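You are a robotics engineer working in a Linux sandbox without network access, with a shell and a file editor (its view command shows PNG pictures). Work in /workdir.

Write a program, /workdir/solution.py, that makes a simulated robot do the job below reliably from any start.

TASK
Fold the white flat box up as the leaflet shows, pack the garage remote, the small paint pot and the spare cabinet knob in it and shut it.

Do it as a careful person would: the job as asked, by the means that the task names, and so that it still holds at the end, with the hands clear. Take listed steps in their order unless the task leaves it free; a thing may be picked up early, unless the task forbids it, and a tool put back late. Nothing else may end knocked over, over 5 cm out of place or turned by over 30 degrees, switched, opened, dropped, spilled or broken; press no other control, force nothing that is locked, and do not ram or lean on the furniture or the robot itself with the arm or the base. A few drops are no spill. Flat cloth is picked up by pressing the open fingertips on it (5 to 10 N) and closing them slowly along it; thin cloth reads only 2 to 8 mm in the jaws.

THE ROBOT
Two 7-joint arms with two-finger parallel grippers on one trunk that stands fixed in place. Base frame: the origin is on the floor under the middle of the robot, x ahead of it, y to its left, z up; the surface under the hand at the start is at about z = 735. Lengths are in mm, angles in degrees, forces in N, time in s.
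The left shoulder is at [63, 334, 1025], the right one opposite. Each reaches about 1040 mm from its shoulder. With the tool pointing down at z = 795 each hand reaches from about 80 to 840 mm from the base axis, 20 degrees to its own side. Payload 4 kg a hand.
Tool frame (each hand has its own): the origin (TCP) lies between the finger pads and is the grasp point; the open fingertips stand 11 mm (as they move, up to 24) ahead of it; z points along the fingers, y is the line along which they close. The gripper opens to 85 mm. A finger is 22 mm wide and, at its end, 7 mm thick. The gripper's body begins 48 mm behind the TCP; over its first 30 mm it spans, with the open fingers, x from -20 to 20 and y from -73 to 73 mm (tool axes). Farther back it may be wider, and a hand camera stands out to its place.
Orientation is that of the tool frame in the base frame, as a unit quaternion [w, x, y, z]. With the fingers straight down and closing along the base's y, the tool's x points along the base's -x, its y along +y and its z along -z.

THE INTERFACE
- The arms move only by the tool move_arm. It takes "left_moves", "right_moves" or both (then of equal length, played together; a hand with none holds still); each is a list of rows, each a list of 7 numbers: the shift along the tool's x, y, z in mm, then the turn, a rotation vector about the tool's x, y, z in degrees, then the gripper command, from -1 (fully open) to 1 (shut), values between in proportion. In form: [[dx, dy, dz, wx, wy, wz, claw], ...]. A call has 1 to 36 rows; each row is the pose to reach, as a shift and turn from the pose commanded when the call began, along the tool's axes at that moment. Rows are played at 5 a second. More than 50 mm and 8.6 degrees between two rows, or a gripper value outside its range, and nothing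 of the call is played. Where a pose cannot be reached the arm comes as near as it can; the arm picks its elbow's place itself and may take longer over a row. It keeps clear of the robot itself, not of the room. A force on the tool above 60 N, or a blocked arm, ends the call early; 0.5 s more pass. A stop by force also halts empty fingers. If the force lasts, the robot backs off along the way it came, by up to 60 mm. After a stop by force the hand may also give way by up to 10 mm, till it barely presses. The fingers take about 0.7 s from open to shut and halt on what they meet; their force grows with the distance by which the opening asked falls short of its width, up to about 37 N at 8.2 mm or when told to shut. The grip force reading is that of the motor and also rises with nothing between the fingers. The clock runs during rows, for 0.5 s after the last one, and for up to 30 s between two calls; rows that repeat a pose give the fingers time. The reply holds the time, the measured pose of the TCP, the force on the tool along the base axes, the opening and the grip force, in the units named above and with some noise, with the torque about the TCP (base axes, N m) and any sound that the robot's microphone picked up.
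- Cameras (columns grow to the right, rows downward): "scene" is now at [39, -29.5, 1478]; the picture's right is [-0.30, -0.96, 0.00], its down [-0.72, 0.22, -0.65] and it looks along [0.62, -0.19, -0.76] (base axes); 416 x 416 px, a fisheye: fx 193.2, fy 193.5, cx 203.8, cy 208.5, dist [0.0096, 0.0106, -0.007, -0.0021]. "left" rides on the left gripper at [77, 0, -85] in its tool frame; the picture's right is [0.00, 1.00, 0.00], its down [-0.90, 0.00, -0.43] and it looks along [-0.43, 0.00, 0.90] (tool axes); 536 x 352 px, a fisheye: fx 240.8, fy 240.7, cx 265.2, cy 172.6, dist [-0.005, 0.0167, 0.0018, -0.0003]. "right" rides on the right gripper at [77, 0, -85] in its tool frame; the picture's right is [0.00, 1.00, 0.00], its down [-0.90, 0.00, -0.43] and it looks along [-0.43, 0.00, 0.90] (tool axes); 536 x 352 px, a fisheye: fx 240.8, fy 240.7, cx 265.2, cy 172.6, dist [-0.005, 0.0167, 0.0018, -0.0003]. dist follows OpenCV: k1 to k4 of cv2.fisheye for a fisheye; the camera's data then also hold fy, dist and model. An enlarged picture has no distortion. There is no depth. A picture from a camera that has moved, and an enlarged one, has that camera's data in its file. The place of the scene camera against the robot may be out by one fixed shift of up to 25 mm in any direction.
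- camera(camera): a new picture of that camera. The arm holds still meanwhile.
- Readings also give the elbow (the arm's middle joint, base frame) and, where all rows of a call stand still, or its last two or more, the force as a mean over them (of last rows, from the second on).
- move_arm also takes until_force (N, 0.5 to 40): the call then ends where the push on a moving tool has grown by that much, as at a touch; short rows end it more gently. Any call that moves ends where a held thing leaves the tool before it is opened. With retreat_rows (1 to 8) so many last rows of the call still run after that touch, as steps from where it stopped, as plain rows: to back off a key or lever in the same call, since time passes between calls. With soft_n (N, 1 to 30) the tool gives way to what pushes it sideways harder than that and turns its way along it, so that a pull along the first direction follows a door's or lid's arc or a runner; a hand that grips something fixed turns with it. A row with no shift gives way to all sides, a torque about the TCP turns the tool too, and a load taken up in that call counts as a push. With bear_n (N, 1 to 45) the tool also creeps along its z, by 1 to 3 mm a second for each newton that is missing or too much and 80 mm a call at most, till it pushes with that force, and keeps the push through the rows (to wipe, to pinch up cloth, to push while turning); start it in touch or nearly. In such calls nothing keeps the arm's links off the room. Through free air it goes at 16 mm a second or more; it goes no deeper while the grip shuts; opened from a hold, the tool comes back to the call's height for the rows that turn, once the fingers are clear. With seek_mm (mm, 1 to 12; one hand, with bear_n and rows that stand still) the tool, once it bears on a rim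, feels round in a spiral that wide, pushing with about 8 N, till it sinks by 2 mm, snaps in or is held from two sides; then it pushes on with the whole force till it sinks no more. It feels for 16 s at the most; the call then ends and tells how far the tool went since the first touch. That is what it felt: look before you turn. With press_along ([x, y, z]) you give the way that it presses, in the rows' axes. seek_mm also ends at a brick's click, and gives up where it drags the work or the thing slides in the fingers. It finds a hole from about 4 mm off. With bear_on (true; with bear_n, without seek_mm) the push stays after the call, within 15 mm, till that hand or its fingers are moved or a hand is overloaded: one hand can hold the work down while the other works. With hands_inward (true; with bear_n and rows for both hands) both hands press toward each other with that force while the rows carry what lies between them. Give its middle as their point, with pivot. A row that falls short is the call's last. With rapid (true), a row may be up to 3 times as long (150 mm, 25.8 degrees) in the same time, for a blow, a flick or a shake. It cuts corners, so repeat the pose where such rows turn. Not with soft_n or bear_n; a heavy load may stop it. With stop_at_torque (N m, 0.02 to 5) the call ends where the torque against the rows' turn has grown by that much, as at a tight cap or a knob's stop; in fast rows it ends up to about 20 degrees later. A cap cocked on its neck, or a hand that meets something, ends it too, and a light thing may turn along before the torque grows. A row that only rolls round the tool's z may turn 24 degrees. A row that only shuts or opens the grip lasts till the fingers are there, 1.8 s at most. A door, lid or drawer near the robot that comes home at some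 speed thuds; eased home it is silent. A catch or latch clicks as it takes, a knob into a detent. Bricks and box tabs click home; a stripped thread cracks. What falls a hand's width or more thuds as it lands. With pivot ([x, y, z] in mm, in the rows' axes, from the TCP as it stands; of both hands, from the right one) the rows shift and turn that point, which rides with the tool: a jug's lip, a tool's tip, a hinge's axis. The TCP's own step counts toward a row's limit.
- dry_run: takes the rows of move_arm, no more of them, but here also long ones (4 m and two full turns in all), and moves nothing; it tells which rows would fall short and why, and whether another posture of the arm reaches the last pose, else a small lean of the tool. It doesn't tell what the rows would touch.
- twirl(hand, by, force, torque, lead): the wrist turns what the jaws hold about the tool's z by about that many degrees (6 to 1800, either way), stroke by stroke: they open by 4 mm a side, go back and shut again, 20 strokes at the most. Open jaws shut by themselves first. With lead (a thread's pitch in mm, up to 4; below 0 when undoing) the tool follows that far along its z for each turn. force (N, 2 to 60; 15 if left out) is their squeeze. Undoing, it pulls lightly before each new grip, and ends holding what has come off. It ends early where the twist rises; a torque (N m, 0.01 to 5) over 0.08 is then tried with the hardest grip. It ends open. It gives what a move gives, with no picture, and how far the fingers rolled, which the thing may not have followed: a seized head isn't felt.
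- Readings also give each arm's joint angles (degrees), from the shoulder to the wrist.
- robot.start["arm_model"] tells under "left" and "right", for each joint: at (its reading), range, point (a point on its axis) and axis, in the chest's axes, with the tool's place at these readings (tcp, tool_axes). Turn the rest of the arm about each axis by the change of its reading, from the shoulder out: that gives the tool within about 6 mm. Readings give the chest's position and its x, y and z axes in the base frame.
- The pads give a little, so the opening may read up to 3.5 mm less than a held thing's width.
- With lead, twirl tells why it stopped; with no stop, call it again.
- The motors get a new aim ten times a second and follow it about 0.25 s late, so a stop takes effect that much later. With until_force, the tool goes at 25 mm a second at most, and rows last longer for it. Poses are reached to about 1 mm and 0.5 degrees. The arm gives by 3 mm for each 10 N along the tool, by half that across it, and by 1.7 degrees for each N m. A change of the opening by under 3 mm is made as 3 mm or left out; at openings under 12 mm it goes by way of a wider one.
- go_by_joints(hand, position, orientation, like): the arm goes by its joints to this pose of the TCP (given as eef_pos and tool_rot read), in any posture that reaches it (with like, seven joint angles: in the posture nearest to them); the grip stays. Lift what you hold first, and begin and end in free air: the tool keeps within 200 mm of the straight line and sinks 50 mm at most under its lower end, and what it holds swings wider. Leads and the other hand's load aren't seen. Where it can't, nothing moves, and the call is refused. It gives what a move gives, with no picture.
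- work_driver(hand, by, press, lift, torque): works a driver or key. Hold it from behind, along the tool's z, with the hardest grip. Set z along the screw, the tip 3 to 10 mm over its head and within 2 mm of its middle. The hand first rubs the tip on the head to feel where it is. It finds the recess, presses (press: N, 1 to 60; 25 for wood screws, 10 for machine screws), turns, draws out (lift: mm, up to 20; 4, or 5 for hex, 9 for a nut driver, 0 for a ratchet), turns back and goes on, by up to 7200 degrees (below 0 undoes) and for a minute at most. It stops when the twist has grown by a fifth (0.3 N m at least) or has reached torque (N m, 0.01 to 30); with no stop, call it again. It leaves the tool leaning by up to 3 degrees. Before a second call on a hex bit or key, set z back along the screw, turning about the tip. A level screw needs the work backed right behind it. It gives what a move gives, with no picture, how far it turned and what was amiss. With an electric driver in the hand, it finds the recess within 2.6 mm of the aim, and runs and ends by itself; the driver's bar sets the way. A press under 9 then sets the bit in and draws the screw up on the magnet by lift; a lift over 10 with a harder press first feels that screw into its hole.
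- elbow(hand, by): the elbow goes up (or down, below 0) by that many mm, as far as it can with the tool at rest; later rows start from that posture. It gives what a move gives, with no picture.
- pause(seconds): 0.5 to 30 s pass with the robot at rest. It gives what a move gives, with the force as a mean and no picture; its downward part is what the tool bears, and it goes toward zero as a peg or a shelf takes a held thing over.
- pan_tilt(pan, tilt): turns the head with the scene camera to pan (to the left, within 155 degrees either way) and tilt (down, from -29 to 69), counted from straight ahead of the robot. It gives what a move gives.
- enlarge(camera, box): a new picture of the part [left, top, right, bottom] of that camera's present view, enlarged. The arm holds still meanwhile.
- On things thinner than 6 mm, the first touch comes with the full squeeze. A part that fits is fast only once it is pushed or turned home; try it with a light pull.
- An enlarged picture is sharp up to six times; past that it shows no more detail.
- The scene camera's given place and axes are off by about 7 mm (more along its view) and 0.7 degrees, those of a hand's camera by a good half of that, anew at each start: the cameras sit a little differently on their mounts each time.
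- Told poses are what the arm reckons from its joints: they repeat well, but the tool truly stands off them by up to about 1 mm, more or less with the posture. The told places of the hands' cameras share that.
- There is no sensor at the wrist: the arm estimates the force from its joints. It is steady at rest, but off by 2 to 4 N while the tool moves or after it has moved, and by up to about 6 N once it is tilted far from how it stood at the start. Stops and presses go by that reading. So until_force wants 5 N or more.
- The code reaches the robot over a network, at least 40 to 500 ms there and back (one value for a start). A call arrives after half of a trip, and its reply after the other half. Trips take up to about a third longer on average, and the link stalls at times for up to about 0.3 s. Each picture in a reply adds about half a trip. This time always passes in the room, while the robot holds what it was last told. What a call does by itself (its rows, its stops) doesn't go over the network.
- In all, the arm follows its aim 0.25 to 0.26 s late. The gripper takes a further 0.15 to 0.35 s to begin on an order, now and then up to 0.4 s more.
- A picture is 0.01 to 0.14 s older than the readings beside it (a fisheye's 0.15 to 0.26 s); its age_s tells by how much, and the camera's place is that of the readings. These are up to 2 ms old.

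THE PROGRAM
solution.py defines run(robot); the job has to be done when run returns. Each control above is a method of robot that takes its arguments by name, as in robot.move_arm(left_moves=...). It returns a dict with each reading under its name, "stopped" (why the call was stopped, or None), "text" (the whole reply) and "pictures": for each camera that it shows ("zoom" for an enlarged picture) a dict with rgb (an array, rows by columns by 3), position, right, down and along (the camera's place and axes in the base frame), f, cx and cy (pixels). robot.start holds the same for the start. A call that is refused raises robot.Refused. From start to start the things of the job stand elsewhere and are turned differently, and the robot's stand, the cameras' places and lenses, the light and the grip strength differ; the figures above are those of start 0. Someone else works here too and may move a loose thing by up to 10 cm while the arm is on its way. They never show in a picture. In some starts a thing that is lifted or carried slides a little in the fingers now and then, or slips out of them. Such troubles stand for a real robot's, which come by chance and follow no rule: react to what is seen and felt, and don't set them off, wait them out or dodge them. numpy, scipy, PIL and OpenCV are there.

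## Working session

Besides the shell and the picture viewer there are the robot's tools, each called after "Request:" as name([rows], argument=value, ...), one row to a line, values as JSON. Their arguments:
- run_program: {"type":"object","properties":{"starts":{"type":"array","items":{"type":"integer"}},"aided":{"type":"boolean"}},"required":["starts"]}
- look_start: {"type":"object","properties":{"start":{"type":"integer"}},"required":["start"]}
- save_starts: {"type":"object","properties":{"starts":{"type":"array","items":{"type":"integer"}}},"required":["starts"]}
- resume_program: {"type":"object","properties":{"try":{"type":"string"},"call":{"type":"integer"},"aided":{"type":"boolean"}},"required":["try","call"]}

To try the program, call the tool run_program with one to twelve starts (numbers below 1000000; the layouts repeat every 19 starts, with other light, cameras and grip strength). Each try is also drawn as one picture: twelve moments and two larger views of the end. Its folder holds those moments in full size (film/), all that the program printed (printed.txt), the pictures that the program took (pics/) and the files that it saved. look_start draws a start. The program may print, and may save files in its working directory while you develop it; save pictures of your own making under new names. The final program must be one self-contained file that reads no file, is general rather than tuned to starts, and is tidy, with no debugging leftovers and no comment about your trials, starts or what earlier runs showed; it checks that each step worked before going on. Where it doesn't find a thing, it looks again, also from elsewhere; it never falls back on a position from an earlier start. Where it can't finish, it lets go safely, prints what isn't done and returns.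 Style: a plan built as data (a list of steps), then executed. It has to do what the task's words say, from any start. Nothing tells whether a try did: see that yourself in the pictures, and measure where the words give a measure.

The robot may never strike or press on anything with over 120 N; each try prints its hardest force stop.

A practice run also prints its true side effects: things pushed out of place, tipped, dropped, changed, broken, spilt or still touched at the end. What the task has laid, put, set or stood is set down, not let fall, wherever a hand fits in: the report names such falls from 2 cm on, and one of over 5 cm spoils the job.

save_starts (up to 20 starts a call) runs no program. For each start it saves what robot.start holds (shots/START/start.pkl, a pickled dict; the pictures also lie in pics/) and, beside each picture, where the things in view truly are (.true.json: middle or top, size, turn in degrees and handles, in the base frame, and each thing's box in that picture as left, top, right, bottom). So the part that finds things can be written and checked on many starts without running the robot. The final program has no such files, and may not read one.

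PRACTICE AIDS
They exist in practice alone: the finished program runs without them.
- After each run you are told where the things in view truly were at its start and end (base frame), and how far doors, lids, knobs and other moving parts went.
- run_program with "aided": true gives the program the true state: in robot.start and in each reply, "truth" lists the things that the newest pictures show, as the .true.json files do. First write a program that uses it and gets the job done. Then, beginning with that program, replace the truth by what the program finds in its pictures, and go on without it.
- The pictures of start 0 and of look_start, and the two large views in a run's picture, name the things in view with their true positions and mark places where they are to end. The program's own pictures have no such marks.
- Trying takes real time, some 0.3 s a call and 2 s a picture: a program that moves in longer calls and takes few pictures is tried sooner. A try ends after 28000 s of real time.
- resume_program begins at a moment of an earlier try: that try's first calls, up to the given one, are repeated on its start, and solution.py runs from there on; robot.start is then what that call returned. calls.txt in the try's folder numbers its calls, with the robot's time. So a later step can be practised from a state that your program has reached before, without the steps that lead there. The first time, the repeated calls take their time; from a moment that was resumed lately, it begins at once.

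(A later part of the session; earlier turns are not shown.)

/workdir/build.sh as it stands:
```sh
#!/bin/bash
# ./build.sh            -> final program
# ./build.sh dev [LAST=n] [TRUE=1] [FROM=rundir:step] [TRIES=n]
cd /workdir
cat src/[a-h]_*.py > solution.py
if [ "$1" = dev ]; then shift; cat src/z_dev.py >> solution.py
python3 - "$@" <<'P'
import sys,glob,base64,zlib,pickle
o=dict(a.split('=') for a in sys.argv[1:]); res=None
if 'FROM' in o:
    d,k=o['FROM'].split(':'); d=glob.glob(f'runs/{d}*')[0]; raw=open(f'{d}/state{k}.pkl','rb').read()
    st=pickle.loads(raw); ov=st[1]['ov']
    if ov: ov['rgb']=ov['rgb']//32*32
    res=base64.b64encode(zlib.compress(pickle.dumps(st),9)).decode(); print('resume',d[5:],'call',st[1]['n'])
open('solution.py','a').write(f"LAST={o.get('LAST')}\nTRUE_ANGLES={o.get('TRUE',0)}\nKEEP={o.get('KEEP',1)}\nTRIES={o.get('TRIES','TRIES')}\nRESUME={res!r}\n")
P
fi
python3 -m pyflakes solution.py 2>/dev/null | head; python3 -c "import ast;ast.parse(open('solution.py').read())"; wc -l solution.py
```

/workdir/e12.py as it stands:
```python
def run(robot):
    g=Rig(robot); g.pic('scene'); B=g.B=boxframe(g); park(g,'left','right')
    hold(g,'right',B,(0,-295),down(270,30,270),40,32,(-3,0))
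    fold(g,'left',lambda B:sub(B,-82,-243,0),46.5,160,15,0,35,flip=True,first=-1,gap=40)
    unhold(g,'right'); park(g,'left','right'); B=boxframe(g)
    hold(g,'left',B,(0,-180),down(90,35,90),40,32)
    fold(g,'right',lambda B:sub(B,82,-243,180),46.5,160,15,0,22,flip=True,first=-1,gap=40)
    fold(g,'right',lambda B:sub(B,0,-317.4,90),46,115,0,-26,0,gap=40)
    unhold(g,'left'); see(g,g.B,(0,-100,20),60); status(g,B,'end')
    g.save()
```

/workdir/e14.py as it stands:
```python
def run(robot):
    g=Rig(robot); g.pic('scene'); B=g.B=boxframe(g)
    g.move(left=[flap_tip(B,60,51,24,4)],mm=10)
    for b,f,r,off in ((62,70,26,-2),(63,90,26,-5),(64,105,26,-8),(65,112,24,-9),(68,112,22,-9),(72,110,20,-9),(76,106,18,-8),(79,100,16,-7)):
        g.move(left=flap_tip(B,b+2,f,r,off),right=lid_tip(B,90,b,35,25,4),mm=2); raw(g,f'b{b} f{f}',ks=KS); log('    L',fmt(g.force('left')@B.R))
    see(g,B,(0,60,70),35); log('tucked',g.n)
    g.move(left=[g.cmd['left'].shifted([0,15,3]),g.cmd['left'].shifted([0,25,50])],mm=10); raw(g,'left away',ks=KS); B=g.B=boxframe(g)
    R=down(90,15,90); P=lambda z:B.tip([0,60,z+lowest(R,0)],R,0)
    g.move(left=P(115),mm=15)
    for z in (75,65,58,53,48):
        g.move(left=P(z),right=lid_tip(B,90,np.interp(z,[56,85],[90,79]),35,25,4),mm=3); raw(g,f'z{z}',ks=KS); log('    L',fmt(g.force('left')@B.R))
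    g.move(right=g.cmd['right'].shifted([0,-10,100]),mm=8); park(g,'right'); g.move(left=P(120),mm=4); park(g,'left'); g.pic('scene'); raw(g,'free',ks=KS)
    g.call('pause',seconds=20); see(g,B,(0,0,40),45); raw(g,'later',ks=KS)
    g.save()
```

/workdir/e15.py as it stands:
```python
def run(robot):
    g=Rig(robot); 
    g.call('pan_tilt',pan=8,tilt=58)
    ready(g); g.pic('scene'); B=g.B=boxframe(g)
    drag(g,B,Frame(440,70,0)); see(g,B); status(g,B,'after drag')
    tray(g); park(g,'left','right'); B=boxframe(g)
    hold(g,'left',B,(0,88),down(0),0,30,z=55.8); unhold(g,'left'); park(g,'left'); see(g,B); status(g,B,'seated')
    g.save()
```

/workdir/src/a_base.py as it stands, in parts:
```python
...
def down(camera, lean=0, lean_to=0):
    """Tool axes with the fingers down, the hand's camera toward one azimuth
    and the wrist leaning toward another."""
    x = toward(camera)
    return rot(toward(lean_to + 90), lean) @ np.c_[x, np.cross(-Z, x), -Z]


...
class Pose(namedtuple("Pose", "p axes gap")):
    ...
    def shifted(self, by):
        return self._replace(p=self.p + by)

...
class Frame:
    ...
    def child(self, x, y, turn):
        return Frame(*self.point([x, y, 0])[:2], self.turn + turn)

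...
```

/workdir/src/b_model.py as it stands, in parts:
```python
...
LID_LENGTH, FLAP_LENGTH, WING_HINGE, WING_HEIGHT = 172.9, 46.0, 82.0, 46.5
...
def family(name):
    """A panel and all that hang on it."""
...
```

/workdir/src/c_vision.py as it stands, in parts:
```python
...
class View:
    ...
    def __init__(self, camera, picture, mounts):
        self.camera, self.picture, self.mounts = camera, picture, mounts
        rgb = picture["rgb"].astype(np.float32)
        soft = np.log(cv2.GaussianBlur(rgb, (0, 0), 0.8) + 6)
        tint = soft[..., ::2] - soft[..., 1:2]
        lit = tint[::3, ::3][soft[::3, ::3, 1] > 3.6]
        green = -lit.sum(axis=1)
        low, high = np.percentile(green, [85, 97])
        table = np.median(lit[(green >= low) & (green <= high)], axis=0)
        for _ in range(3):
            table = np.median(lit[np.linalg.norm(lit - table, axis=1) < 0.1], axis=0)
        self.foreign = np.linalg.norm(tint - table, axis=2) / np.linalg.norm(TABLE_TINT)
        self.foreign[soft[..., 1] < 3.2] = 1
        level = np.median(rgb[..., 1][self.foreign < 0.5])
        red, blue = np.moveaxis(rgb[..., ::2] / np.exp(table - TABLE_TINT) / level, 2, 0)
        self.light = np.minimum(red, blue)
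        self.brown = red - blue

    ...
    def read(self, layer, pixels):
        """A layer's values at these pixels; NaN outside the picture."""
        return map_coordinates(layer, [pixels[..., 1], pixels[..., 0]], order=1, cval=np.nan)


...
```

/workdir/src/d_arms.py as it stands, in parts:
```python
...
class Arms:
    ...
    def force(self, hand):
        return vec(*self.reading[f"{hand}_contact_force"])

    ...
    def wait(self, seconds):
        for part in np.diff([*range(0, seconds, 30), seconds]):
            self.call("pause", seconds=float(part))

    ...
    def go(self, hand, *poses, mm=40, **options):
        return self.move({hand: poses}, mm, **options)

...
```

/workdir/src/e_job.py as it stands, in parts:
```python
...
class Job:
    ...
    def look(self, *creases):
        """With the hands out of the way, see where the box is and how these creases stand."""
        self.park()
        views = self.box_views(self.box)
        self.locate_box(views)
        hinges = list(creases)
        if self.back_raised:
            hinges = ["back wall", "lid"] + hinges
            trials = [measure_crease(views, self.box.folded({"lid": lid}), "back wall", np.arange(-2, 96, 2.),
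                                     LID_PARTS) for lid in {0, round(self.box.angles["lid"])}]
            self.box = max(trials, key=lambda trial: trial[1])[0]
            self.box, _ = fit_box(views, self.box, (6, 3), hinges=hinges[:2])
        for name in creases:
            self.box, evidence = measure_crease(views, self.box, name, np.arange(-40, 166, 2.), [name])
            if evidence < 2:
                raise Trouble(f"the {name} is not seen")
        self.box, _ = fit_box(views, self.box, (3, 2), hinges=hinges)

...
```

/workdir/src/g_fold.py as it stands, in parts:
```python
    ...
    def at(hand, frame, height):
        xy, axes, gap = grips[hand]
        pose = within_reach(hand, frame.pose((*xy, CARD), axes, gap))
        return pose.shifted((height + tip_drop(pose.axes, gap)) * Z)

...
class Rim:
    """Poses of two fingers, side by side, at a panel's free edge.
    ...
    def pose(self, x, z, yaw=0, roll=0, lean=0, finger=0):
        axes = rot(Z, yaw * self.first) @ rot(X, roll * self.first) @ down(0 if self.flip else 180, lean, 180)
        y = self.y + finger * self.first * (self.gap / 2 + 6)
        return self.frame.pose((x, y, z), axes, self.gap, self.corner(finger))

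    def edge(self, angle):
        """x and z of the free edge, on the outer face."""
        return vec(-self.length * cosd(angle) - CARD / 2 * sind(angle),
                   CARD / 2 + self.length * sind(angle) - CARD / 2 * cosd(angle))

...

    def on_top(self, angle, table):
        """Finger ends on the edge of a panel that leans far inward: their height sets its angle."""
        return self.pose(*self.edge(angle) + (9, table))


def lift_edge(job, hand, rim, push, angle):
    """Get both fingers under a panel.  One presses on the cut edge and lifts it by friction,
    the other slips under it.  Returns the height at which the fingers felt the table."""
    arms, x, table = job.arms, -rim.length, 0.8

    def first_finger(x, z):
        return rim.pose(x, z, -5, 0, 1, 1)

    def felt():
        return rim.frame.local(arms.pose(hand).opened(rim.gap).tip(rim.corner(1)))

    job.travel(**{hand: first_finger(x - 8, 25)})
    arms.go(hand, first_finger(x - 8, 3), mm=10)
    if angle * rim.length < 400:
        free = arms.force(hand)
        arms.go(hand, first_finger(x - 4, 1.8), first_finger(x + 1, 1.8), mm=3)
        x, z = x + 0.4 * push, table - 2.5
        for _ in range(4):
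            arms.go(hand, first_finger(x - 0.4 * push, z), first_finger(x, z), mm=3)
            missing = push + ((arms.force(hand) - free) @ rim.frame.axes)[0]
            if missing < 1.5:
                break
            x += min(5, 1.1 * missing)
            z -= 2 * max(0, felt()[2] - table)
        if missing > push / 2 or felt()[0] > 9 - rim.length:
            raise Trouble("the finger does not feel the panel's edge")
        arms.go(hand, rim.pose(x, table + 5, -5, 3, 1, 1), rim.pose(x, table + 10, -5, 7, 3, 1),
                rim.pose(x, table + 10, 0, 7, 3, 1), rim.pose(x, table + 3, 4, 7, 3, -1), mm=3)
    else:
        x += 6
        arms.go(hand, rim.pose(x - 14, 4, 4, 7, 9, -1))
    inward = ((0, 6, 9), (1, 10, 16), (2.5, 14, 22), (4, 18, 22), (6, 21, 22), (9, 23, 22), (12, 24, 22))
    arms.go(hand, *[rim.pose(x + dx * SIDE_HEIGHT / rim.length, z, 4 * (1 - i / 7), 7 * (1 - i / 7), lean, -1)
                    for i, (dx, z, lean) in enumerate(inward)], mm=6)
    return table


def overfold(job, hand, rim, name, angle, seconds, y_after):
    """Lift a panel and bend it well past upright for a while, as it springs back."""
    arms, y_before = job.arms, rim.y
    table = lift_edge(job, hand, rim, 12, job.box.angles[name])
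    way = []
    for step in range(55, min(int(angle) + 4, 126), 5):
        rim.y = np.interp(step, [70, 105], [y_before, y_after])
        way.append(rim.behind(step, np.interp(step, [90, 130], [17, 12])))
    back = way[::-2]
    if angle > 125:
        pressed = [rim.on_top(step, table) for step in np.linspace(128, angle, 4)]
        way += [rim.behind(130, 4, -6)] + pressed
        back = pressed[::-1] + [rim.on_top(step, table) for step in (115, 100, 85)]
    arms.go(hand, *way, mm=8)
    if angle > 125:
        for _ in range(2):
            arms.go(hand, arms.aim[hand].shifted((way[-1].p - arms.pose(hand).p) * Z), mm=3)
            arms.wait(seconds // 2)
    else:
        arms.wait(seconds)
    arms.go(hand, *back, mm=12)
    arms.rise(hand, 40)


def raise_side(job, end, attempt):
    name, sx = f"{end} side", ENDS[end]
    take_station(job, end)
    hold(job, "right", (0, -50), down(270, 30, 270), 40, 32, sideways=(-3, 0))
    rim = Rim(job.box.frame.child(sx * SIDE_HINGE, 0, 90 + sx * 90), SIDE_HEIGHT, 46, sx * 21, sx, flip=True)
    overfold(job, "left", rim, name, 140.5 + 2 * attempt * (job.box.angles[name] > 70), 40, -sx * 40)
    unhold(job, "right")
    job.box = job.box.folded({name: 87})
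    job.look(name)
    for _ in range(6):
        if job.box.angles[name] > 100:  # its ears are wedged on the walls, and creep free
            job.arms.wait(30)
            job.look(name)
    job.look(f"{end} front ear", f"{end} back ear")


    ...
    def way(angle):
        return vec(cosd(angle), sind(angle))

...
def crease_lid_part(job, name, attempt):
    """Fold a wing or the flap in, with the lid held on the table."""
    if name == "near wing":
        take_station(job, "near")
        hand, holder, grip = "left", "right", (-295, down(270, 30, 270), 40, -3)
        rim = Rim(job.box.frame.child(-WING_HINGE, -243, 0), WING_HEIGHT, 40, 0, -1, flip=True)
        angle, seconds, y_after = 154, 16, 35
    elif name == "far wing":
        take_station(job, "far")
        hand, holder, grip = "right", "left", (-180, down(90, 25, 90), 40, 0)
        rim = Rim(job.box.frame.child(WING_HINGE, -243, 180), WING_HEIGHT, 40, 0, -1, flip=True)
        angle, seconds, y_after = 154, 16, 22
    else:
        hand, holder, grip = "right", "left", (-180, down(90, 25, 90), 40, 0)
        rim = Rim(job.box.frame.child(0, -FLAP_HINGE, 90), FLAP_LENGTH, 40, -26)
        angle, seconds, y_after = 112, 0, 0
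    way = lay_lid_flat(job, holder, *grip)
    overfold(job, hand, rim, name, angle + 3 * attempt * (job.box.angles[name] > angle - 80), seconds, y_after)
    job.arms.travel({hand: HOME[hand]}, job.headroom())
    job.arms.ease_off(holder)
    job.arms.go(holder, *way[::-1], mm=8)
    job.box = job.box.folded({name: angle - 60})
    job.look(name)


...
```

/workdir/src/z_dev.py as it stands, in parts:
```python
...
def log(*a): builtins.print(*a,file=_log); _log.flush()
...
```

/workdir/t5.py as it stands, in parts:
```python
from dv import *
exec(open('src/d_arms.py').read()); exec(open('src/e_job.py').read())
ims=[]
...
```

```bash
cd /workdir; grep -n "^def \|^class " e12.py e13.py e14.py e15.py lib.py | cut -c1-110 | head -80; grep -n "def catch" -A42 e12.py | cut -c1-190
```

```text
e12.py:1:def run(robot):
e13.py:2:def lid_tip(B,a,b,s,lean,fwd=0,dn=0):
e13.py:5:def run(robot):
e14.py:1:def run(robot):
e15.py:1:def run(robot):
lib.py:6:def log(*a):
lib.py:8:def unit(v):
lib.py:10:def rot(axis,deg):
lib.py:13:def sind(a): return np.sin(np.radians(a))
lib.py:14:def cosd(a): return np.cos(np.radians(a))
lib.py:15:def tipz(gap):
lib.py:17:def down(cam_deg, lean=0, lean_dir=0):
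lib.py:22:class Pose:
lib.py:26:def between(a,b,t):
lib.py:29:def nsteps(a,b,mm,deg):
lib.py:31:class Rig:
lib.py:105:def project(cam,P):
lib.py:113:class Frame:
lib.py:123:def fmt(v,d=1): return ','.join(f'{x:.{d}f}' for x in v)
lib.py:124:def status(g,B,tag='',hands='',tip=False):
lib.py:138:def zoom_at(g,cam,c,P,half):
lib.py:142:def true_frame(start):
lib.py:145:def sub(B,x,y,deg):
lib.py:147:def boxframe(g,B=None):
lib.py:156:def go(g,h,w,**kw): return g.move(**{h:w},**kw)
lib.py:157:def tip_of(g,h,at=(0,0,0)):
lib.py:159:def lowest(R,gap):
lib.py:162:def hold(g,h,B,xy,R,gap=0,newtons=32,against=(0,0),z=2.8,via=70):
lib.py:172:def unhold(g,h,up=70):
lib.py:175:class Edge:
lib.py:187:def catch(g,h,e,push=11):
lib.py:200:def raise_panel(g,h,e,x,top,d=14):
lib.py:207:def wrap(a): return (a+180)%360-180
lib.py:208:def heading(v): return np.degrees(np.arctan2(v[1],v[0]))
lib.py:209:def swing_twist(R):
lib.py:212:def route(g,h,goal,over=110):
lib.py:221:def travel(g,over=110,**goals):
lib.py:224:def ready(g):
lib.py:227:def hold(g,h,B,xy,R,gap=0,newtons=32,against=(0,0),z=2.8):
lib.py:237:def catch(g,h,e,push=11):
lib.py:250:def drag(g,B,T,pl=(0,60),pr=(0,-250)):
lib.py:259:def see(g,B,at=(0,0,20),half=45):
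lib.py:263:def catch(g,h,e,push=11,L=None):
lib.py:276:def under(e,x):
lib.py:279:def sides(g,top=152,wait=10):
lib.py:293:def ear_pose(B,sx,sy,e,gap,z=30,r=36,out=0):
lib.py:296:def ear(g,h,sx,sy,top=152):
lib.py:303:def ear(g,h,sx,sy,top=152,wait=0,r=44,z=26):
lib.py:310:def strip(fw,wt,iw,rho):
lib.py:314:def front_up(g):
lib.py:327:def under(e,x):
lib.py:330:def sides(g,top=160,wait=15):
lib.py:345:def roll_in(g):
lib.py:366:def lid_axes(a,b):
lib.py:368:def tool(x,z): return np.c_[x,np.cross(z,x),z]
lib.py:369:def ang(g,n): return g.T[n]['now']
lib.py:370:def lid_up(g):
lib.py:380:def wing(g,sx,top=100):
lib.py:387:def flap(g,top=130):
lib.py:396:def tray(g):
lib.py:405:def raw(g,tag,h='right',ks=('back wall','lid','lid flap','left lid wing','right lid wing','left bac
lib.py:408:def fold(g,h,mk,L,top,wait,y0=0,y1=0,push=11,**kw):
lib.py:420:def park(g,*hs): travel(g,200,**{h:HOME[h] for h in hs})
lib.py:422:def lid_tip(B,a,b,s,lean,fwd=0,dn=0):
lib.py:425:def flap_tip(B,b,f,r,off=0,lean=35):
```

```bash
cd /workdir; sed -n '175,206p;227,236p;263,278p;327,344p;396,420p' lib.py | cut -c1-220; cat e15.py | cut -c1-220; grep -h "side\|arc\|wait" runs/032_start8/log.txt | head -24 | cut -c1-200
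```

```text
class Edge:
    """Finger poses at a panel's edge; frame E has its origin under the hinge and x toward the blank's middle."""
    def __init__(s,E,L,flip=False,first=1,gap=46,y=0): s.E=E; s.L=L; s.flip=flip; s.first=first; s.gap=gap; s.b=gap/2+6; s.y=y
    def at(s,f): return (11,-f*s.first*s.b,0) if s.flip else (-11,f*s.first*s.b,0)
    def pose(s,x,z,yaw=0,roll=0,lean=0,f=0):
        R=rot(Z,yaw*s.first)@rot(X,roll*s.first)@down(0 if s.flip else 180,lean,180)
        return s.E.tip([x,s.y+f*s.first*s.b,z],R,s.gap,s.at(f))
    def arc(s,a,d=14,lean=None,L=None):
        L=L or s.L
        lean=np.clip(75-a,-15,20) if lean is None else lean
        m=max(a,90-lean)
        return s.pose(-L*cosd(a)-1.4*sind(a)+d*cosd(m),1.4+L*sind(a)-1.4*cosd(a)-d*sind(m),0,0,lean,0)
def catch(g,h,e,push=11):
    P=e.pose; L=e.L
    go(g,h,P(-L-8,70,-5,0,1,1)); go(g,h,P(-L-8,5,-5,0,1,1),mm=20); go(g,h,[P(-L-8,-1,-5,0,1,1),P(-L-5,-1,-5,0,1,1)],mm=3); f0=g.force(h)
    x=-L+6
    for i in range(3):
        go(g,h,P(x,-1,-5,0,1,1),mm=3); F=-((g.force(h)-f0)@e.E.R)[0]
        edge=e.E.loc(tip_of(g,h,e.at(1)))
        log(f'   press x{x+L:.1f} F{F:.1f} edge',fmt(edge+[L,0,0]))
        if F>push-1.5: break
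        x+=(push-F)*1.1
    go(g,h,[P(x,5,-5,3,1,1),P(x,10,-5,7,3,1),P(x,10,0,7,3,1),P(x,3,4,7,3,-1)],mm=3,deg=3)
    log('   caught F',fmt((g.force(h)-f0)@e.E.R),'e',fmt((g.meas(h).p-g.cmd[h].p)@e.E.R))
    return x
def raise_panel(g,h,e,x,top,d=14):
    P=e.pose; k=e.L/53.6
    w=[P(x+dx*k,z*k,4*(1-i/7),7*(1-i/7),lean,-1) for i,(dx,z,lean) in enumerate(((0,8,8),(1,13,14),(2,18,20),(4,23,20),(7,27,20),(10,30,20),(13,33,20)))]
    go(g,h,w+[e.arc(a,d) for a in range(70,top+1,5)],mm=6)


SHOULDER={'left':A([63,334]),'right':A([63,-334])}
def hold(g,h,B,xy,R,gap=0,newtons=32,against=(0,0),z=2.8):
    z0=z+lowest(R,gap)
    travel(g,**{h:B.tip([*xy,z0+25],R,gap)}); go(g,h,B.tip([*xy,z0+4],R,gap),mm=10); f0=g.force(h)
    go(g,h,B.tip([*xy,z0-3],R,gap),mm=3)
    want=B.R@A([*against,newtons])
    for i in range(3):
        miss=want-(g.force(h)-f0)
        if i and np.abs(miss).max()<2: break
        go(g,h,g.cmd[h].shifted(-miss*A([.6,.6,.47])),mm=4)
    log(f'   hold {h} F',fmt((g.force(h)-f0)@B.R),'e',fmt((g.meas(h).p-g.cmd[h].p)@B.R))
def catch(g,h,e,push=11,L=None):
    P=e.pose; L=L or e.L; tip=lambda: e.E.loc(tip_of(g,h,e.at(1)))
    travel(g,**{h:P(-L-8,25,-5,0,1,1)}); go(g,h,[P(-L-8,4,-5,0,1,1)],mm=10); f0=g.force(h)
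    go(g,h,[P(-L-8,-3,-5,0,1,1)],mm=3); z0=tip()[2]; log(f'   table z{z0:.1f} F',fmt((g.force(h)-f0)@e.E.R))
    x=-L+push*.4; z=z0-2.5
    for i in range(4):
        go(g,h,P(x,z,-5,0,1,1),mm=3); F=(g.force(h)-f0)@e.E.R
        log(f'   press x{x+L:.1f} z{z:.1f} F',fmt(F),'edge',fmt(tip()+[L,0,0]))
        if -F[0]>push-1.5: break
        x+=min(5,(push+F[0])*1.1); z-=max(0,tip()[2]-z0)*2
    go(g,h,[P(x,z0+5,-5,3,1,1),P(x,z0+10,-5,7,3,1),P(x,z0+10,0,7,3,1),P(x,z0+3,4,7,3,-1)],mm=3,deg=3)
    log('   caught F',fmt((g.force(h)-f0)@e.E.R),'e',fmt((g.meas(h).p-g.cmd[h].p)@e.E.R))
    return x
def under(e,x):
    k=53.6/e.L
    return [e.pose(x+dx*k,z,4*(1-i/7),7*(1-i/7),lean,-1) for i,(dx,z,lean) in enumerate(((0,8,8),(1,13,14),(2,18,20),(4,23,20),(7,27,20),(10,30,20),(13,33,20)))]
def under(e,x):
    k=53.6/e.L
    return [e.pose(x+dx*k,z,4*(1-i/7),7*(1-i/7),lean,-1) for i,(dx,z,lean) in enumerate(((0,6,9),(1,10,16),(2.5,14,22),(4,18,22),(6,21,22),(9,23,22),(12,24,22)))]
def sides(g,top=160,wait=15):
    B=boxframe(g); hold(g,'right',B,(0,-50),down(270,30,270),40,32,(-3,0))
    for sx in (-1,1):
        B=boxframe(g)
        e=Edge(sub(B,sx*86.4,0,90+sx*90),53.6,flip=True,first=sx,y=sx*21)
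        x=catch(g,'left',e,12); status(g,B,'caught')
        g.move(left=under(e,x),mm=6); status(g,B,'raised','l')
        e.E=sub(boxframe(g),sx*86.4,0,90+sx*90); w=[]
        for a in range(55,top+1,5):
            e.y=-sx*np.interp(a,[70,105],[-21,40]); w.append(e.arc(a,np.interp(a,[90,130],[18,14])))
        g.move(left=w[:4],mm=8); status(g,B,'70','l')
        g.move(left=w[4:],mm=8); status(g,B,'over','lr'); g.call('pause',seconds=wait); status(g,B,'held')
        g.move(left=[e.arc(a) for a in range(top-10,55,-10)],mm=12); status(g,B,'released','r')
        g.move(left=g.cmd['left'].shifted([0,0,70])); see(g,B); status(g,B,'up')
    unhold(g,'right')
def tray(g):
    B=boxframe(g)
    travel(g,left=B.tip([-70,150,120],down(0),46))
    sides(g,155,25); log('sides done',g.n)
    hold(g,'right',boxframe(g),(0,-200),down(270,20,270),0,15)
    ear(g,'left',-1,1,164,8); ear(g,'left',1,1,164,8); unhold(g,'right'); 
    hold(g,'left',boxframe(g),(0,150),down(90,20,90),0,15)
    ear(g,'right',-1,-1,166,15); ear(g,'right',1,-1,166,15); unhold(g,'left'); see(g,boxframe(g)); status(g,B,'ears done')
    front_up(g); roll_in(g)
def raw(g,tag,h='right',ks=('back wall','lid','lid flap','left lid wing','right lid wing','left back ear','right back ear')):
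    B=g.B
    log(f"[{g.n}] {tag} tip({fmt(B.loc(tip_of(g,h)))}) F({fmt(g.force(h)@B.R)})",' '.join(f"{SH[k]}={g.T[k]['now']:.1f}{'' if k in g.fresh else '?'}" for k in ks if k in g.T),'box',fmt(g.T['box']['centre'],0),g.T['box'][
def fold(g,h,mk,L,top,wait,y0=0,y1=0,push=11,**kw):
    e=Edge(mk(boxframe(g)),L,y=y0,**kw)
    x=catch(g,h,e,push); status(g,g.B,'caught')
    go(g,h,under(e,x),mm=6); status(g,g.B,'raised',h[0])
    e.E=mk(boxframe(g)); w=[]
    for a in range(55,top+1,5):
        e.y=np.interp(a,[70,105],[y0,y1]); w.append(e.arc(a,np.interp(a,[90,130],[16,12])))
    go(g,h,w[:4],mm=8); status(g,g.B,'70',h[0])
    go(g,h,w[4:],mm=8); status(g,g.B,'over','lr')
    if wait: g.call('pause',seconds=wait)
    go(g,h,[e.arc(a) for a in range(top-10,45,-10)],mm=12)
    go(g,h,g.cmd[h].shifted([0,0,70])); see(g,g.B,(0,-230,20)); status(g,g.B,'up')
def park(g,*hs): travel(g,200,**{h:HOME[h] for h in hs})
def run(robot):
    g=Rig(robot); 
    g.call('pan_tilt',pan=8,tilt=58)
    ready(g); g.pic('scene'); B=g.B=boxframe(g)
    drag(g,B,Frame(440,70,0)); see(g,B); status(g,B,'after drag')
    tray(g); park(g,'left','right'); B=boxframe(g)
    hold(g,'left',B,(0,88),down(0),0,30,z=55.8); unhold(g,'left'); park(g,'left'); see(g,B); status(g,B,'seated')
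    g.save()
sides done 50
```

```bash
cd /workdir; for s in 8 12 14; do sed -n '1,/sides done/p' runs/032_start$s/log.txt | cut -c1-170 | grep -v "^   press\|^   hold\|caught"; echo; done
```

```text
[10] dragged L:e(-0.6,0.3,3.4) F(-2.2,3.9,6.6) R:e(1.9,1.0,2.6) F(-0.1,2.8,4.4) box(443,79,737) y-180 t0
[13] after drag box(442,78,737) y-180 t0
   table z0.8 F 0.7,0.2,5.5
[27] raised L:e(-5.7,0.5,2.9) F(-10.1,0.1,0.3) Rs=36 box(447,78,736) y180 t0
[28] 70 L:e(-2.7,-0.4,2.1) F(-5.6,-0.4,1.7) Rs=67
[29] over L:e(-5.3,-1.0,5.9) F(-10.7,0.1,15.4) R:e(5.5,3.1,16.6) F(-0.8,1.8,27.9) Rs=143 Rf=-16 Rb=-16 box(448,78,736) y180 t0
[30] held Rs=147 Rf=-28 Rb=-28
[31] released R:e(6.2,3.2,16.5) F(-0.5,2.0,27.9) Rs=123 Rf=-13 Rb=-13
[33] up Rs=88
   table z1.1 F 1.5,0.1,4.7
[41] raised L:e(3.6,0.3,3.3) F(10.2,0.5,1.1) Ls=39 box(444,78,736) y-179 t0
[42] 70 L:e(-0.7,-0.7,1.1) F(4.7,-0.7,-0.3) Ls=70
[43] over L:e(4.2,-1.6,8.5) F(6.9,-1.6,10.0) R:e(3.2,3.2,16.5) F(-3.1,1.6,29.5) Ls=141 Lf=-12 Lb=-12
[44] held Ls=146 Lf=-26 Lb=-26
[45] released R:e(3.2,3.2,16.5) F(-3.3,1.3,29.6) Ls=87 Lf=-12 Lb=-12
[47] up
   # 48 stopped in row 4 (right hand): the held thing left the tool; the commanded pose is now the measured one
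sides done 50

[10] dragged L:e(0.6,-0.2,2.7) F(0.7,1.7,2.9) R:e(0.7,1.4,2.4) F(-0.6,0.1,6.3) box(443,80,736) y177 t0
[13] after drag box(443,79,737) y177 t0
   table z0.4 F -0.9,0.1,6.3
[26] raised L:e(-4.6,0.1,1.7) F(-11.6,-0.4,0.2) Rs=35 box(448,79,736) y177 t0
[27] 70 L:e(-1.7,-0.9,1.1) F(-4.1,-0.6,0.5) Rs=66 box(449,79,736) y177 t0
[28] over L:e(-3.8,-1.5,5.5) F(-7.3,-0.4,13.3) R:e(4.8,3.5,15.6) F(1.0,-2.3,29.6) Rs=143 Rf=-16 Rb=-16 box(449,79,736) y176 t0
[29] held Rs=146 Rf=-28 Rb=-28 box(450,79,736) y176 t0
[30] released R:e(5.2,3.5,15.6) F(1.7,-2.2,29.7) Rs=135 Rf=-13 Rb=-13
[32] up
   table z0.0 F 2.0,-1.0,1.0
[40] raised L:e(7.4,1.5,5.1) F(11.3,0.1,2.0) Ls=37
[41] 70 L:e(1.7,0.1,2.0) F(5.2,-0.5,1.6) Ls=68 box(446,79,736) y177 t0
[42] over L:e(5.2,-1.1,7.8) F(5.9,-2.2,8.9) R:e(2.3,3.5,15.6) F(-2.0,-2.5,32.1) Ls=140 Lf=-9 Lb=-9
[43] held Ls=144 Rs=87 Lf=-20 Lb=-20
[44] released R:e(2.2,3.5,15.6) F(-2.3,-3.0,32.4) Ls=86 Lf=-9 Lb=-9
[46] up
   # 47 stopped in row 4 (right hand): the held thing left the tool; the commanded pose is now the measured one
sides done 49

[10] dragged L:e(2.5,1.1,2.8) F(1.3,1.7,2.9) R:e(-1.6,-0.2,2.7) F(-5.6,-1.3,8.6) box(461,68,736) y172 t0
[13] after drag box(461,68,737) y172 t0
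   table z0.2 F -0.6,0.8,6.2
[26] raised L:e(-5.2,0.2,1.4) F(-12.6,1.7,1.3) Rs=33 box(467,67,736) y172 t0
[27] 70 L:e(-1.7,-1.0,1.7) F(-7.0,2.1,2.2) Rs=66 box(469,67,736) y172 t0
[28] over L:e(-3.5,-1.7,5.6) F(-10.0,-1.1,11.0) R:e(4.9,3.1,15.1) F(1.0,0.4,30.6) Rs=143 Rf=-15 Rb=-15 box(469,67,736) y171 t0
[29] held Rs=146 Rf=-27 Rb=-27 box(470,67,736) y171 t0
[30] released R:e(5.0,3.1,15.1) F(1.5,0.3,31.2) Rs=135 Rf=-13 Rb=-13
[32] up
   table z0.2 F 1.9,-0.2,3.2
[41] raised L:e(5.7,2.1,4.1) F(10.6,1.7,1.8) Ls=37 box(465,68,736) y172 t0
[42] 70 L:e(3.4,0.8,1.7) F(4.1,-0.7,-1.4) Ls=66 Rs=102
[43] over L:e(5.1,-0.3,8.1) F(3.7,1.4,9.6) R:e(0.9,3.5,15.1) F(-1.8,-0.2,31.6) Ls=140 Rs=87 Lf=-9 Lb=-9
[44] held Ls=143 Lf=-20 Lb=-20 box(464,68,736) y172 t0
[45] released R:e(0.8,3.5,15.1) F(-2.2,-0.3,32.1) Ls=86 Lf=-9 Lb=-8
[47] up
   # 48 stopped in row 4 (right hand): the held thing left the tool; the commanded pose is now the measured one
sides done 50
```

```bash
cd /workdir; python3 - <<'E'
s=open('src/g_fold.py').read()
s=s.replace('''    def on_top(self, angle, table):
        """Finger ends on the edge of a panel that leans far inward: their height sets its angle."""
        return self.pose(*self.edge(angle) + (9, table))
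''','''    def on_top(self, angle):
        """Finger ends on the edge of a panel that leans far inward: their height sets its angle."""
        return self.pose(*self.edge(angle) + (9, -0.5))
''')
s=s.replace('''    the other slips under it.  Returns the height at which the fingers felt the table."""
    arms, x, table = job.arms, -rim.length, 0.8
''','''    the other slips under it."""
    arms, x = job.arms, -rim.length
''')
s=s.replace('''    arms.go(hand, first_finger(x - 8, 3), mm=10)
    if angle * rim.length < 400:
        free = arms.force(hand)
        arms.go(hand, first_finger(x - 4, 1.8), first_finger(x + 1, 1.8), mm=3)
        x, z = x + 0.4 * push, table - 2.5
        for _ in range(4):
            arms.go(hand, first_finger(x - 0.4 * push, z), first_finger(x, z), mm=3)
''','''    arms.go(hand, first_finger(x - 8, 4), mm=10)
    if angle * rim.length < 400:
        free = arms.force(hand)
        arms.go(hand, first_finger(x - 8, -3), mm=3)
        table = felt()[2]
        if table < -1.6:  # the panel overhangs the table's edge
            table = 0.5
            arms.go(hand, first_finger(x - 8, table), first_finger(x + 1, table), mm=3)
        x, z = x + 0.4 * push, table - 2.5
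        for _ in range(4):
            arms.go(hand, first_finger(x, z), mm=3)
''')
s=s.replace('''                    for i, (dx, z, lean) in enumerate(inward)], mm=6)
    return table
''','''                    for i, (dx, z, lean) in enumerate(inward)], mm=6)
''')
s=s.replace("    table = lift_edge(job, hand, rim, 12,","    lift_edge(job, hand, rim, 12,")
s=s.replace("rim.on_top(step, table)","rim.on_top(step)")
s=s.replace('''        for _ in range(2):
            arms.go(hand, arms.aim[hand].shifted((way[-1].p - arms.pose(hand).p) * Z), mm=3)
            arms.wait(seconds // 2)
''','''        for _ in range(3):
            arms.go(hand, arms.aim[hand].shifted((way[-1].p - arms.pose(hand).p) * Z), mm=3)
            arms.wait(seconds // 3)
''')
s=s.replace('''down(270, 30, 270), 40, 32, sideways=(-3, 0))''','''down(270, 30, 270), 40, 35, sideways=(-4 * sx, 0))''')
s=s.replace("140.5 + 2 * attempt * (job.box.angles[name] > 70), 40,","143 + 1.5 * attempt * (job.box.angles[name] > 70), 45,")
s=s.replace("(-295, down(270, 30, 270), 40, -3)","(-295, down(270, 30, 270), 40, 4)")
s=s.replace('''        hand, holder, grip = "right", "left", (-180, down(90, 25, 90), 40, 0)
        rim = Rim(job.box.frame.child(WING_HINGE''','''        hand, holder, grip = "right", "left", (-180, down(90, 25, 90), 40, -4)
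        rim = Rim(job.box.frame.child(WING_HINGE''')
s=s.replace("154, 16,","154, 18,")
open('src/g_fold.py','w').write(s)
s=open('src/e_job.py').read()
s=s.replace("np.arange(-40, 166, 2.), [name])","np.arange(-30 * (\"ear\" in name), 166, 2.), family(name))")
open('src/e_job.py','w').write(s)
E
./build.sh dev LAST=11 TRUE=1 TRIES=3
cat > sl.sh <<'E'
#!/bin/bash
# short log of runs: ./sl.sh 036
for d in /workdir/runs/$1*; do echo "== ${d##*/}"; grep "^LOOK\|^PRINT\|^STEP\|^CRASH\|^END\|Error" $d/log.txt | sed 's/ at([^)]*)//; s/^LOOK //; s/^STEP \([0-9]*\) .*@/S\1@/' | awk '/^S[0-9]/{printf "\n%s",$1;next}{printf " | %s",$0}' | cut -c1-${2:-400}; echo; done
E
chmod +x sl.sh
```

```text
1587 solution.py
```

Request:
run_program(starts=[0,11,8,15], aided=true)

```text
start 0: the program ran to its end; ended at 865 s after 338 calls; force stops 0; side effects: none; picture: runs/036_start0/film.png
truly, at the start (base frame, mm): white flat box middle [483.0, 128.0, 736.0], turned -179.0 degrees; garage remote middle [586.0, 393.0, 743.0], turned -97.0 degrees; white flat box inside top [483.0, 126.0, 738.0], turned -179.0 degrees; small paint pot middle [445.0, -327.0, 748.0], turned 23.0 degrees; spare cabinet knob middle [460.0, 378.0, 747.0], turned -33.0 degrees; white flat box inner wall middle [480.0, 305.0, 736.0], turned to -0.0 degrees (shut 90.0, open 0.0); white flat box wall top middle [481.0, 276.0, 736.0], turned to -0.0 degrees (shut 90.0, open 0.0); white flat box front wall middle [481.0, 246.0, 736.0], turned to -0.0 degrees (shut 90.0, open 0.0); white flat box left front ear middle [594.0, 247.0, 736.0], turned to -0.0 degrees (shut 90.0, open 0.0); white flat box right front ear middle [368.0, 244.0, 736.0], turned to -0.0 degrees (shut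 90.0, open 0.0); white flat box right back ear middle [371.0, 9.0, 736.0], turned to 0.0 degrees (shut 90.0, open 0.0); white flat box right lid wing middle [383.0, -108.0, 736.0], turned to 0.0 degrees (shut 90.0, open 0.0); white flat box back wall middle [484.0, 9.0, 736.0], turned to -0.0 degrees (shut 90.0, open 0.0); white flat box lid middle [485.0, -104.0, 736.0], turned to 0.0 degrees (shut 90.0, open 0.0); white flat box right side middle [369.0, 126.0, 736.0], turned to 0.0 degrees (shut 90.0, open 0.0); white flat box lid flap middle [487.0, -212.0, 736.0], turned to 0.0 degrees (shut 90.0, open 0.0)
truly, at the end (base frame, mm): white flat box middle [438.0, 70.0, 736.0], turned -180.0 degrees; garage remote middle [586.0, 393.0, 743.0], turned -97.0 degrees; white flat box inside top [438.0, 68.0, 738.0], turned -180.0 degrees; small paint pot middle [444.0, -426.0, 748.0], turned 23.0 degrees; spare cabinet knob middle [460.0, 378.0, 747.0], turned -33.0 degrees; white flat box lid flap middle [439.0, -233.0, 866.0], turned to 1.4 degrees (shut 90.0, open 0.0); white flat box right lid wing middle [336.0, -146.0, 808.0], turned to 0.0 degrees (shut 90.0, open 0.0); white flat box wall top middle [438.0, 158.0, 790.0], turned to 89.7 degrees (shut 90.0, open 0.0); white flat box lid middle [439.0, -143.0, 806.0], turned to 9.9 degrees (shut 90.0, open 0.0); white flat box right front ear middle [380.0, 158.0, 763.0], turned to 89.6 degrees (shut 90.0, open 0.0); white flat box front wall middle [438.0, 161.0, 763.0], turned to 89.5 degrees (shut 90.0, open 0.0); white flat box inner wall middle [438.0, 154.0, 763.0], turned to 89.5 degrees (shut 90.0, open 0.0); white flat box left lid wing middle [542.0, -145.0, 808.0], turned to 0.1 degrees (shut 90.0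, open 0.0); white flat box left front ear middle [496.0, 158.0, 763.0], turned to 89.6 degrees (shut 90.0, open 0.0)
truly, parts that move: white flat box inner wall turns from 90 (shut) to 0 (open) degrees: -0 at the start, -0 to 108.9 on the way, 89.5 at the end; white flat box wall top turns from 90 (shut) to 0 (open) degrees: -0 at the start, -0.2 to 97.9 on the way, 89.7 at the end; white flat box front wall turns from 90 (shut) to 0 (open) degrees: -0 at the start, -0.8 to 90.6 on the way, 89.5 at the end; white flat box left front ear turns from 90 (shut) to 0 (open) degrees: -0 at the start, -17.9 to 157.1 on the way, 89.6 at the end; white flat box right front ear turns from 90 (shut) to 0 (open) degrees: -0 at the start, -26.4 to 156.6 on the way, 89.6 at the end; white flat box right back ear turns from 90 (shut) to 0 (open) degrees: 0 at the start, -26.3 to 156.9 on the way, 93.3 at the end; white flat box right lid wing turns from 90 (shut) to 0 (open) degrees: 0 at the start, 0 to 0.1 on the way, 0 at the end; white flat box back wall turns from 90 (shut) to 0 (open) degrees: -0 at the start, -1 to 72.3 on the way, 23.8 at the end

start 11: the program ran to its end; ended at 729 s after 254 calls; force stops 0; side effects: none; picture: runs/036_start11/film.png
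truly, at the start (base frame, mm): white flat box middle [382.0, 68.0, 736.0], turned -175.0 degrees; garage remote middle [650.0, 413.0, 743.0], turned -136.0 degrees; white flat box inside top [382.0, 67.0, 738.0], turned -175.0 degrees; small paint pot middle [493.0, -424.0, 748.0], turned -170.0 degrees; spare cabinet knob middle [532.0, 368.0, 747.0], turned -172.0 degrees; white flat box left lid wing middle [505.0, -156.0, 736.0], turned to 0.0 degrees (shut 90.0, open 0.0); white flat box left back ear middle [505.0, -38.0, 736.0], turned to 0.0 degrees (shut 90.0, open 0.0); white flat box lid middle [403.0, -162.0, 736.0], turned to 0.0 degrees (shut 90.0, open 0.0); white flat box back wall middle [392.0, -49.0, 736.0], turned to -0.0 degrees (shut 90.0, open 0.0); white flat box left front ear middle [483.0, 196.0, 736.0], turned to -0.0 degrees (shut 90.0, open 0.0); white flat box inner wall middle [366.0, 245.0, 736.0], turned to -0.0 degrees (shut 90.0, open 0.0); white flat box lid flap middle [412.0, -270.0, 736.0], turned to 0.0 degrees (shut 90.0, open 0.0); white flat box wall top middle [368.0, 216.0, 736.0], turned to -0.0 degrees (shut 90.0, open 0.0); white flat box front wall middle [371.0, 186.0, 736.0], turned to -0.0 degrees (shut 90.0, open 0.0); white flat box left side middle [494.0, 79.0, 736.0], turned to 0.0 degrees (shut 90.0, open 0.0); white flat box right lid wing middle [300.0, -175.0, 736.0], turned to 0.0 degrees (shut 90.0, open 0.0)
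truly, at the end (base frame, mm): white flat box middle [373.0, 72.0, 737.0], turned -179.0 degrees; garage remote middle [650.0, 413.0, 743.0], turned -136.0 degrees; white flat box inside top [373.0, 70.0, 738.0], turned -179.0 degrees; small paint pot middle [493.0, -424.0, 748.0], turned -170.0 degrees; spare cabinet knob middle [532.0, 368.0, 747.0], turned -172.0 degrees; white flat box lid flap middle [381.0, -268.0, 737.0], turned to 0.0 degrees (shut 90.0, open 0.0); white flat box inner wall middle [369.0, 249.0, 737.0], turned to 0.0 degrees (shut 90.0, open 0.0); white flat box wall top middle [370.0, 220.0, 737.0], turned to -0.0 degrees (shut 90.0, open 0.0); white flat box left front ear middle [468.0, 191.0, 762.0], turned to -12.9 degrees (shut 90.0, open 0.0); white flat box right front ear middle [276.0, 187.0, 763.0], turned to -11.8 degrees (shut 90.0, open 0.0); white flat box front wall middle [370.0, 190.0, 737.0], turned to 0.0 degrees (shut 90.0, open 0.0); white flat box lid middle [378.0, -159.0, 737.0], turned to -0.0 degrees (shut 90.0, open 0.0); white flat box right lid wing middle [276.0, -165.0, 737.0], turned to 0.0 degrees (shut 90.0, open 0.0)
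truly, parts that move: white flat box left lid wing turns from 90 (shut) to 0 (open) degrees: 0 at the start, 0 to 0 on the way, 0 at the end; white flat box left back ear turns from 90 (shut) to 0 (open) degrees: 0 at the start, -27 to 0 on the way, -12.8 at the end; white flat box lid turns from 90 (shut) to 0 (open) degrees: 0 at the start, -0.1 to 0 on the way, -0 at the end; white flat box back wall turns from 90 (shut) to 0 (open) degrees: -0 at the start, -0 to 0.1 on the way, 0 at the end; white flat box left front ear turns from 90 (shut) to 0 (open) degrees: -0 at the start, -27 to -0 on the way, -12.9 at the end; white flat box inner wall turns from 90 (shut) to 0 (open) degrees: -0 at the start, -0 to -0 on the way, 0 at the end; white flat box lid flap turns from 90 (shut) to 0 (open) degrees: 0 at the start, 0 to 0 on the way, 0 at the end; white flat box wall top turns from 90 (shut) to 0 (open) degrees: -0 at the start, -0 to -0 on the way, -0 at the end
Not done: raise the far side

start 8: the program ran to its end; ended at 568 s after 203 calls; force stops 0; side effects: none; picture: runs/036_start8/film.png
truly, at the start (base frame, mm): white flat box middle [453.0, 175.0, 736.0], turned -178.0 degrees; garage remote middle [496.0, 519.0, 743.0], turned -176.0 degrees; white flat box inside top [453.0, 173.0, 738.0], turned -178.0 degrees; small paint pot middle [572.0, -372.0, 748.0], turned 128.0 degrees; spare cabinet knob middle [592.0, 506.0, 747.0], turned -6.0 degrees; white flat box inner wall middle [447.0, 353.0, 736.0], turned to -0.0 degrees (shut 90.0, open 0.0); white flat box wall top middle [448.0, 323.0, 736.0], turned to -0.0 degrees (shut 90.0, open 0.0); white flat box right back ear middle [344.0, 54.0, 736.0], turned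 to 0.0 degrees (shut 90.0, open 0.0); white flat box front wall middle [449.0, 293.0, 736.0], turned to -0.0 degrees (shut 90.0, open 0.0); white flat box right lid wing middle [358.0, -63.0, 736.0], turned to 0.0 degrees (shut 90.0, open 0.0); white flat box back wall middle [457.0, 57.0, 736.0], turned to -0.0 degrees (shut 90.0, open 0.0); white flat box left front ear middle [562.0, 296.0, 736.0], turned to -0.0 degrees (shut 90.0, open 0.0); white flat box lid middle [461.0, -56.0, 736.0], turned to 0.0 degrees (shut 90.0, open 0.0); white flat box right side middle [340.0, 171.0, 736.0], turned to 0.0 degrees (shut 90.0, open 0.0); white flat box right front ear middle [336.0, 289.0, 736.0], turned to -0.0 degrees (shut 90.0, open 0.0); white flat box left back ear middle [570.0, 61.0, 736.0], turned to 0.0 degrees (shut 90.0, open 0.0)
truly, at the end (base frame, mm): white flat box middle [446.0, 73.0, 737.0], turned -179.0 degrees; garage remote middle [496.0, 519.0, 743.0], turned -176.0 degrees; white flat box inside top [446.0, 71.0, 738.0], turned -179.0 degrees; small paint pot middle [572.0, -372.0, 748.0], turned 128.0 degrees; spare cabinet knob middle [592.0, 506.0, 747.0], turned -6.0 degrees; white flat box lid flap middle [450.0, -267.0, 736.0], turned to 0.0 degrees (shut 90.0, open 0.0); white flat box inner wall middle [444.0, 250.0, 736.0], turned to 0.0 degrees (shut 90.0, open 0.0); white flat box right front ear middle [351.0, 189.0, 763.0], turned to -10.7 degrees (shut 90.0, open 0.0); white flat box wall top middle [444.0, 221.0, 737.0], turned to -0.0 degrees (shut 90.0, open 0.0); white flat box front wall middle [445.0, 191.0, 737.0], turned to 0.0 degrees (shut 90.0, open 0.0); white flat box left front ear middle [541.0, 191.0, 762.0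], turned to -13.5 degrees (shut 90.0, open 0.0); white flat box right lid wing middle [346.0, -163.0, 737.0], turned to 0.0 degrees (shut 90.0, open 0.0); white flat box lid middle [449.0, -158.0, 737.0], turned to -0.0 degrees (shut 90.0, open 0.0)
truly, parts that move: white flat box inner wall turns from 90 (shut) to 0 (open) degrees: -0 at the start, -0 to -0 on the way, 0 at the end; white flat box wall top turns from 90 (shut) to 0 (open) degrees: -0 at the start, -0 to -0 on the way, -0 at the end; white flat box right back ear turns from 90 (shut) to 0 (open) degrees: 0 at the start, -23.6 to 0 on the way, -10.6 at the end; white flat box front wall turns from 90 (shut) to 0 (open) degrees: -0 at the start, -0 to -0 on the way, 0 at the end; white flat box right lid wing turns from 90 (shut) to 0 (open) degrees: 0 at the start, 0 to 0 on the way, 0 at the end; white flat box back wall turns from 90 (shut) to 0 (open) degrees: -0 at the start, -0 to -0 on the way, 0 at the end; white flat box left front ear turns from 90 (shut) to 0 (open) degrees: -0 at the start, -27.9 to -0 on the way, -13.5 at the end; white flat box lid turns from 90 (shut) to 0 (open) degrees: 0 at the start, 0 to 0 on the way, -0 at the end
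Not done: raise the far side

start 15: the program ran to its end; ended at 902 s after 346 calls; force stops 0; side effects: none; picture: runs/036_start15/film.png
truly, at the start (base frame, mm): white flat box middle [585.0, 58.0, 736.0], turned 164.0 degrees; garage remote middle [617.0, 343.0, 743.0], turned -84.0 degrees; white flat box inside top [585.0, 57.0, 738.0], turned 164.0 degrees; small paint pot middle [762.0, -371.0, 748.0], turned -43.0 degrees; spare cabinet knob middle [479.0, 293.0, 747.0], turned -118.0 degrees; white flat box lid middle [522.0, -164.0, 736.0], turned to 0.0 degrees (shut 90.0, open 0.0); white flat box lid flap middle [492.0, -268.0, 736.0], turned to 0.0 degrees (shut 90.0, open 0.0); white flat box right lid wing middle [422.0, -139.0, 736.0], turned to 0.0 degrees (shut 90.0, open 0.0); white flat box left lid wing middle [619.0, -196.0, 736.0], turned to 0.0 degrees (shut 90.0, open 0.0); white flat box back wall middle [553.0, -55.0, 736.0], turned to -0.0 degrees (shut 90.0, open 0.0); white flat box right back ear middle [444.0, -23.0, 736.0], turned to 0.0 degrees (shut 90.0, open 0.0); white flat box left back ear middle [662.0, -86.0, 736.0], turned to 0.0 degrees (shut 90.0, open 0.0); white flat box right front ear middle [509.0, 203.0, 736.0], turned to -0.0 degrees (shut 90.0, open 0.0); white flat box inner wall middle [634.0, 229.0, 736.0], turned to -0.0 degrees (shut 90.0, open 0.0); white flat box wall top middle [626.0, 201.0, 736.0], turned to -0.0 degrees (shut 90.0, open 0.0); white flat box front wall middle [618.0, 172.0, 736.0], turned to -0.0 degrees (shut 90.0, open 0.0)
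truly, at the end (base frame, mm): white flat box middle [474.0, 74.0, 736.0], turned -180.0 degrees; garage remote middle [617.0, 343.0, 743.0], turned -84.0 degrees; white flat box inside top [474.0, 72.0, 738.0], turned -180.0 degrees; small paint pot middle [762.0, -371.0, 748.0], turned -43.0 degrees; spare cabinet knob middle [481.0, 365.0, 748.0], turned -116.0 degrees; white flat box lid flap middle [476.0, -227.0, 869.0], turned to 1.4 degrees (shut 90.0, open 0.0); white flat box right lid wing middle [373.0, -142.0, 808.0], turned to 0.0 degrees (shut 90.0, open 0.0); white flat box wall top middle [473.0, 162.0, 790.0], turned to 89.3 degrees (shut 90.0, open 0.0); white flat box lid middle [475.0, -138.0, 806.0], turned to 12.5 degrees (shut 90.0, open 0.0); white flat box right front ear middle [416.0, 162.0, 763.0], turned to 89.6 degrees (shut 90.0, open 0.0); white flat box front wall middle [473.0, 165.0, 763.0], turned to 89.5 degrees (shut 90.0, open 0.0); white flat box inner wall middle [473.0, 158.0, 763.0], turned to 90.0 degrees (shut 90.0, open 0.0); white flat box left front ear middle [531.0, 162.0, 763.0], turned to 89.6 degrees (shut 90.0, open 0.0)
truly, parts that move: white flat box lid turns from 90 (shut) to 0 (open) degrees: 0 at the start, -0.1 to 12.5 on the way, 12.5 at the end; white flat box lid flap turns from 90 (shut) to 0 (open) degrees: 0 at the start, 0 to 2.8 on the way, 1.4 at the end; white flat box right lid wing turns from 90 (shut) to 0 (open) degrees: 0 at the start, 0 to 0.1 on the way, 0 at the end; white flat box left lid wing turns from 90 (shut) to 0 (open) degrees: 0 at the start, 0 to 0 on the way, 0 at the end; white flat box back wall turns from 90 (shut) to 0 (open) degrees: -0 at the start, -1.2 to 68 on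 the way, 22.5 at the end; white flat box right back ear turns from 90 (shut) to 0 (open) degrees: 0 at the start, -24.2 to 156.9 on the way, 93.1 at the end; white flat box left back ear turns from 90 (shut) to 0 (open) degrees: 0 at the start, -17.5 to 157.1 on the way, 93.4 at the end; white flat box right front ear turns from 90 (shut) to 0 (open) degrees: -0 at the start, -24.3 to 157.3 on the way, 89.6 at the end
```

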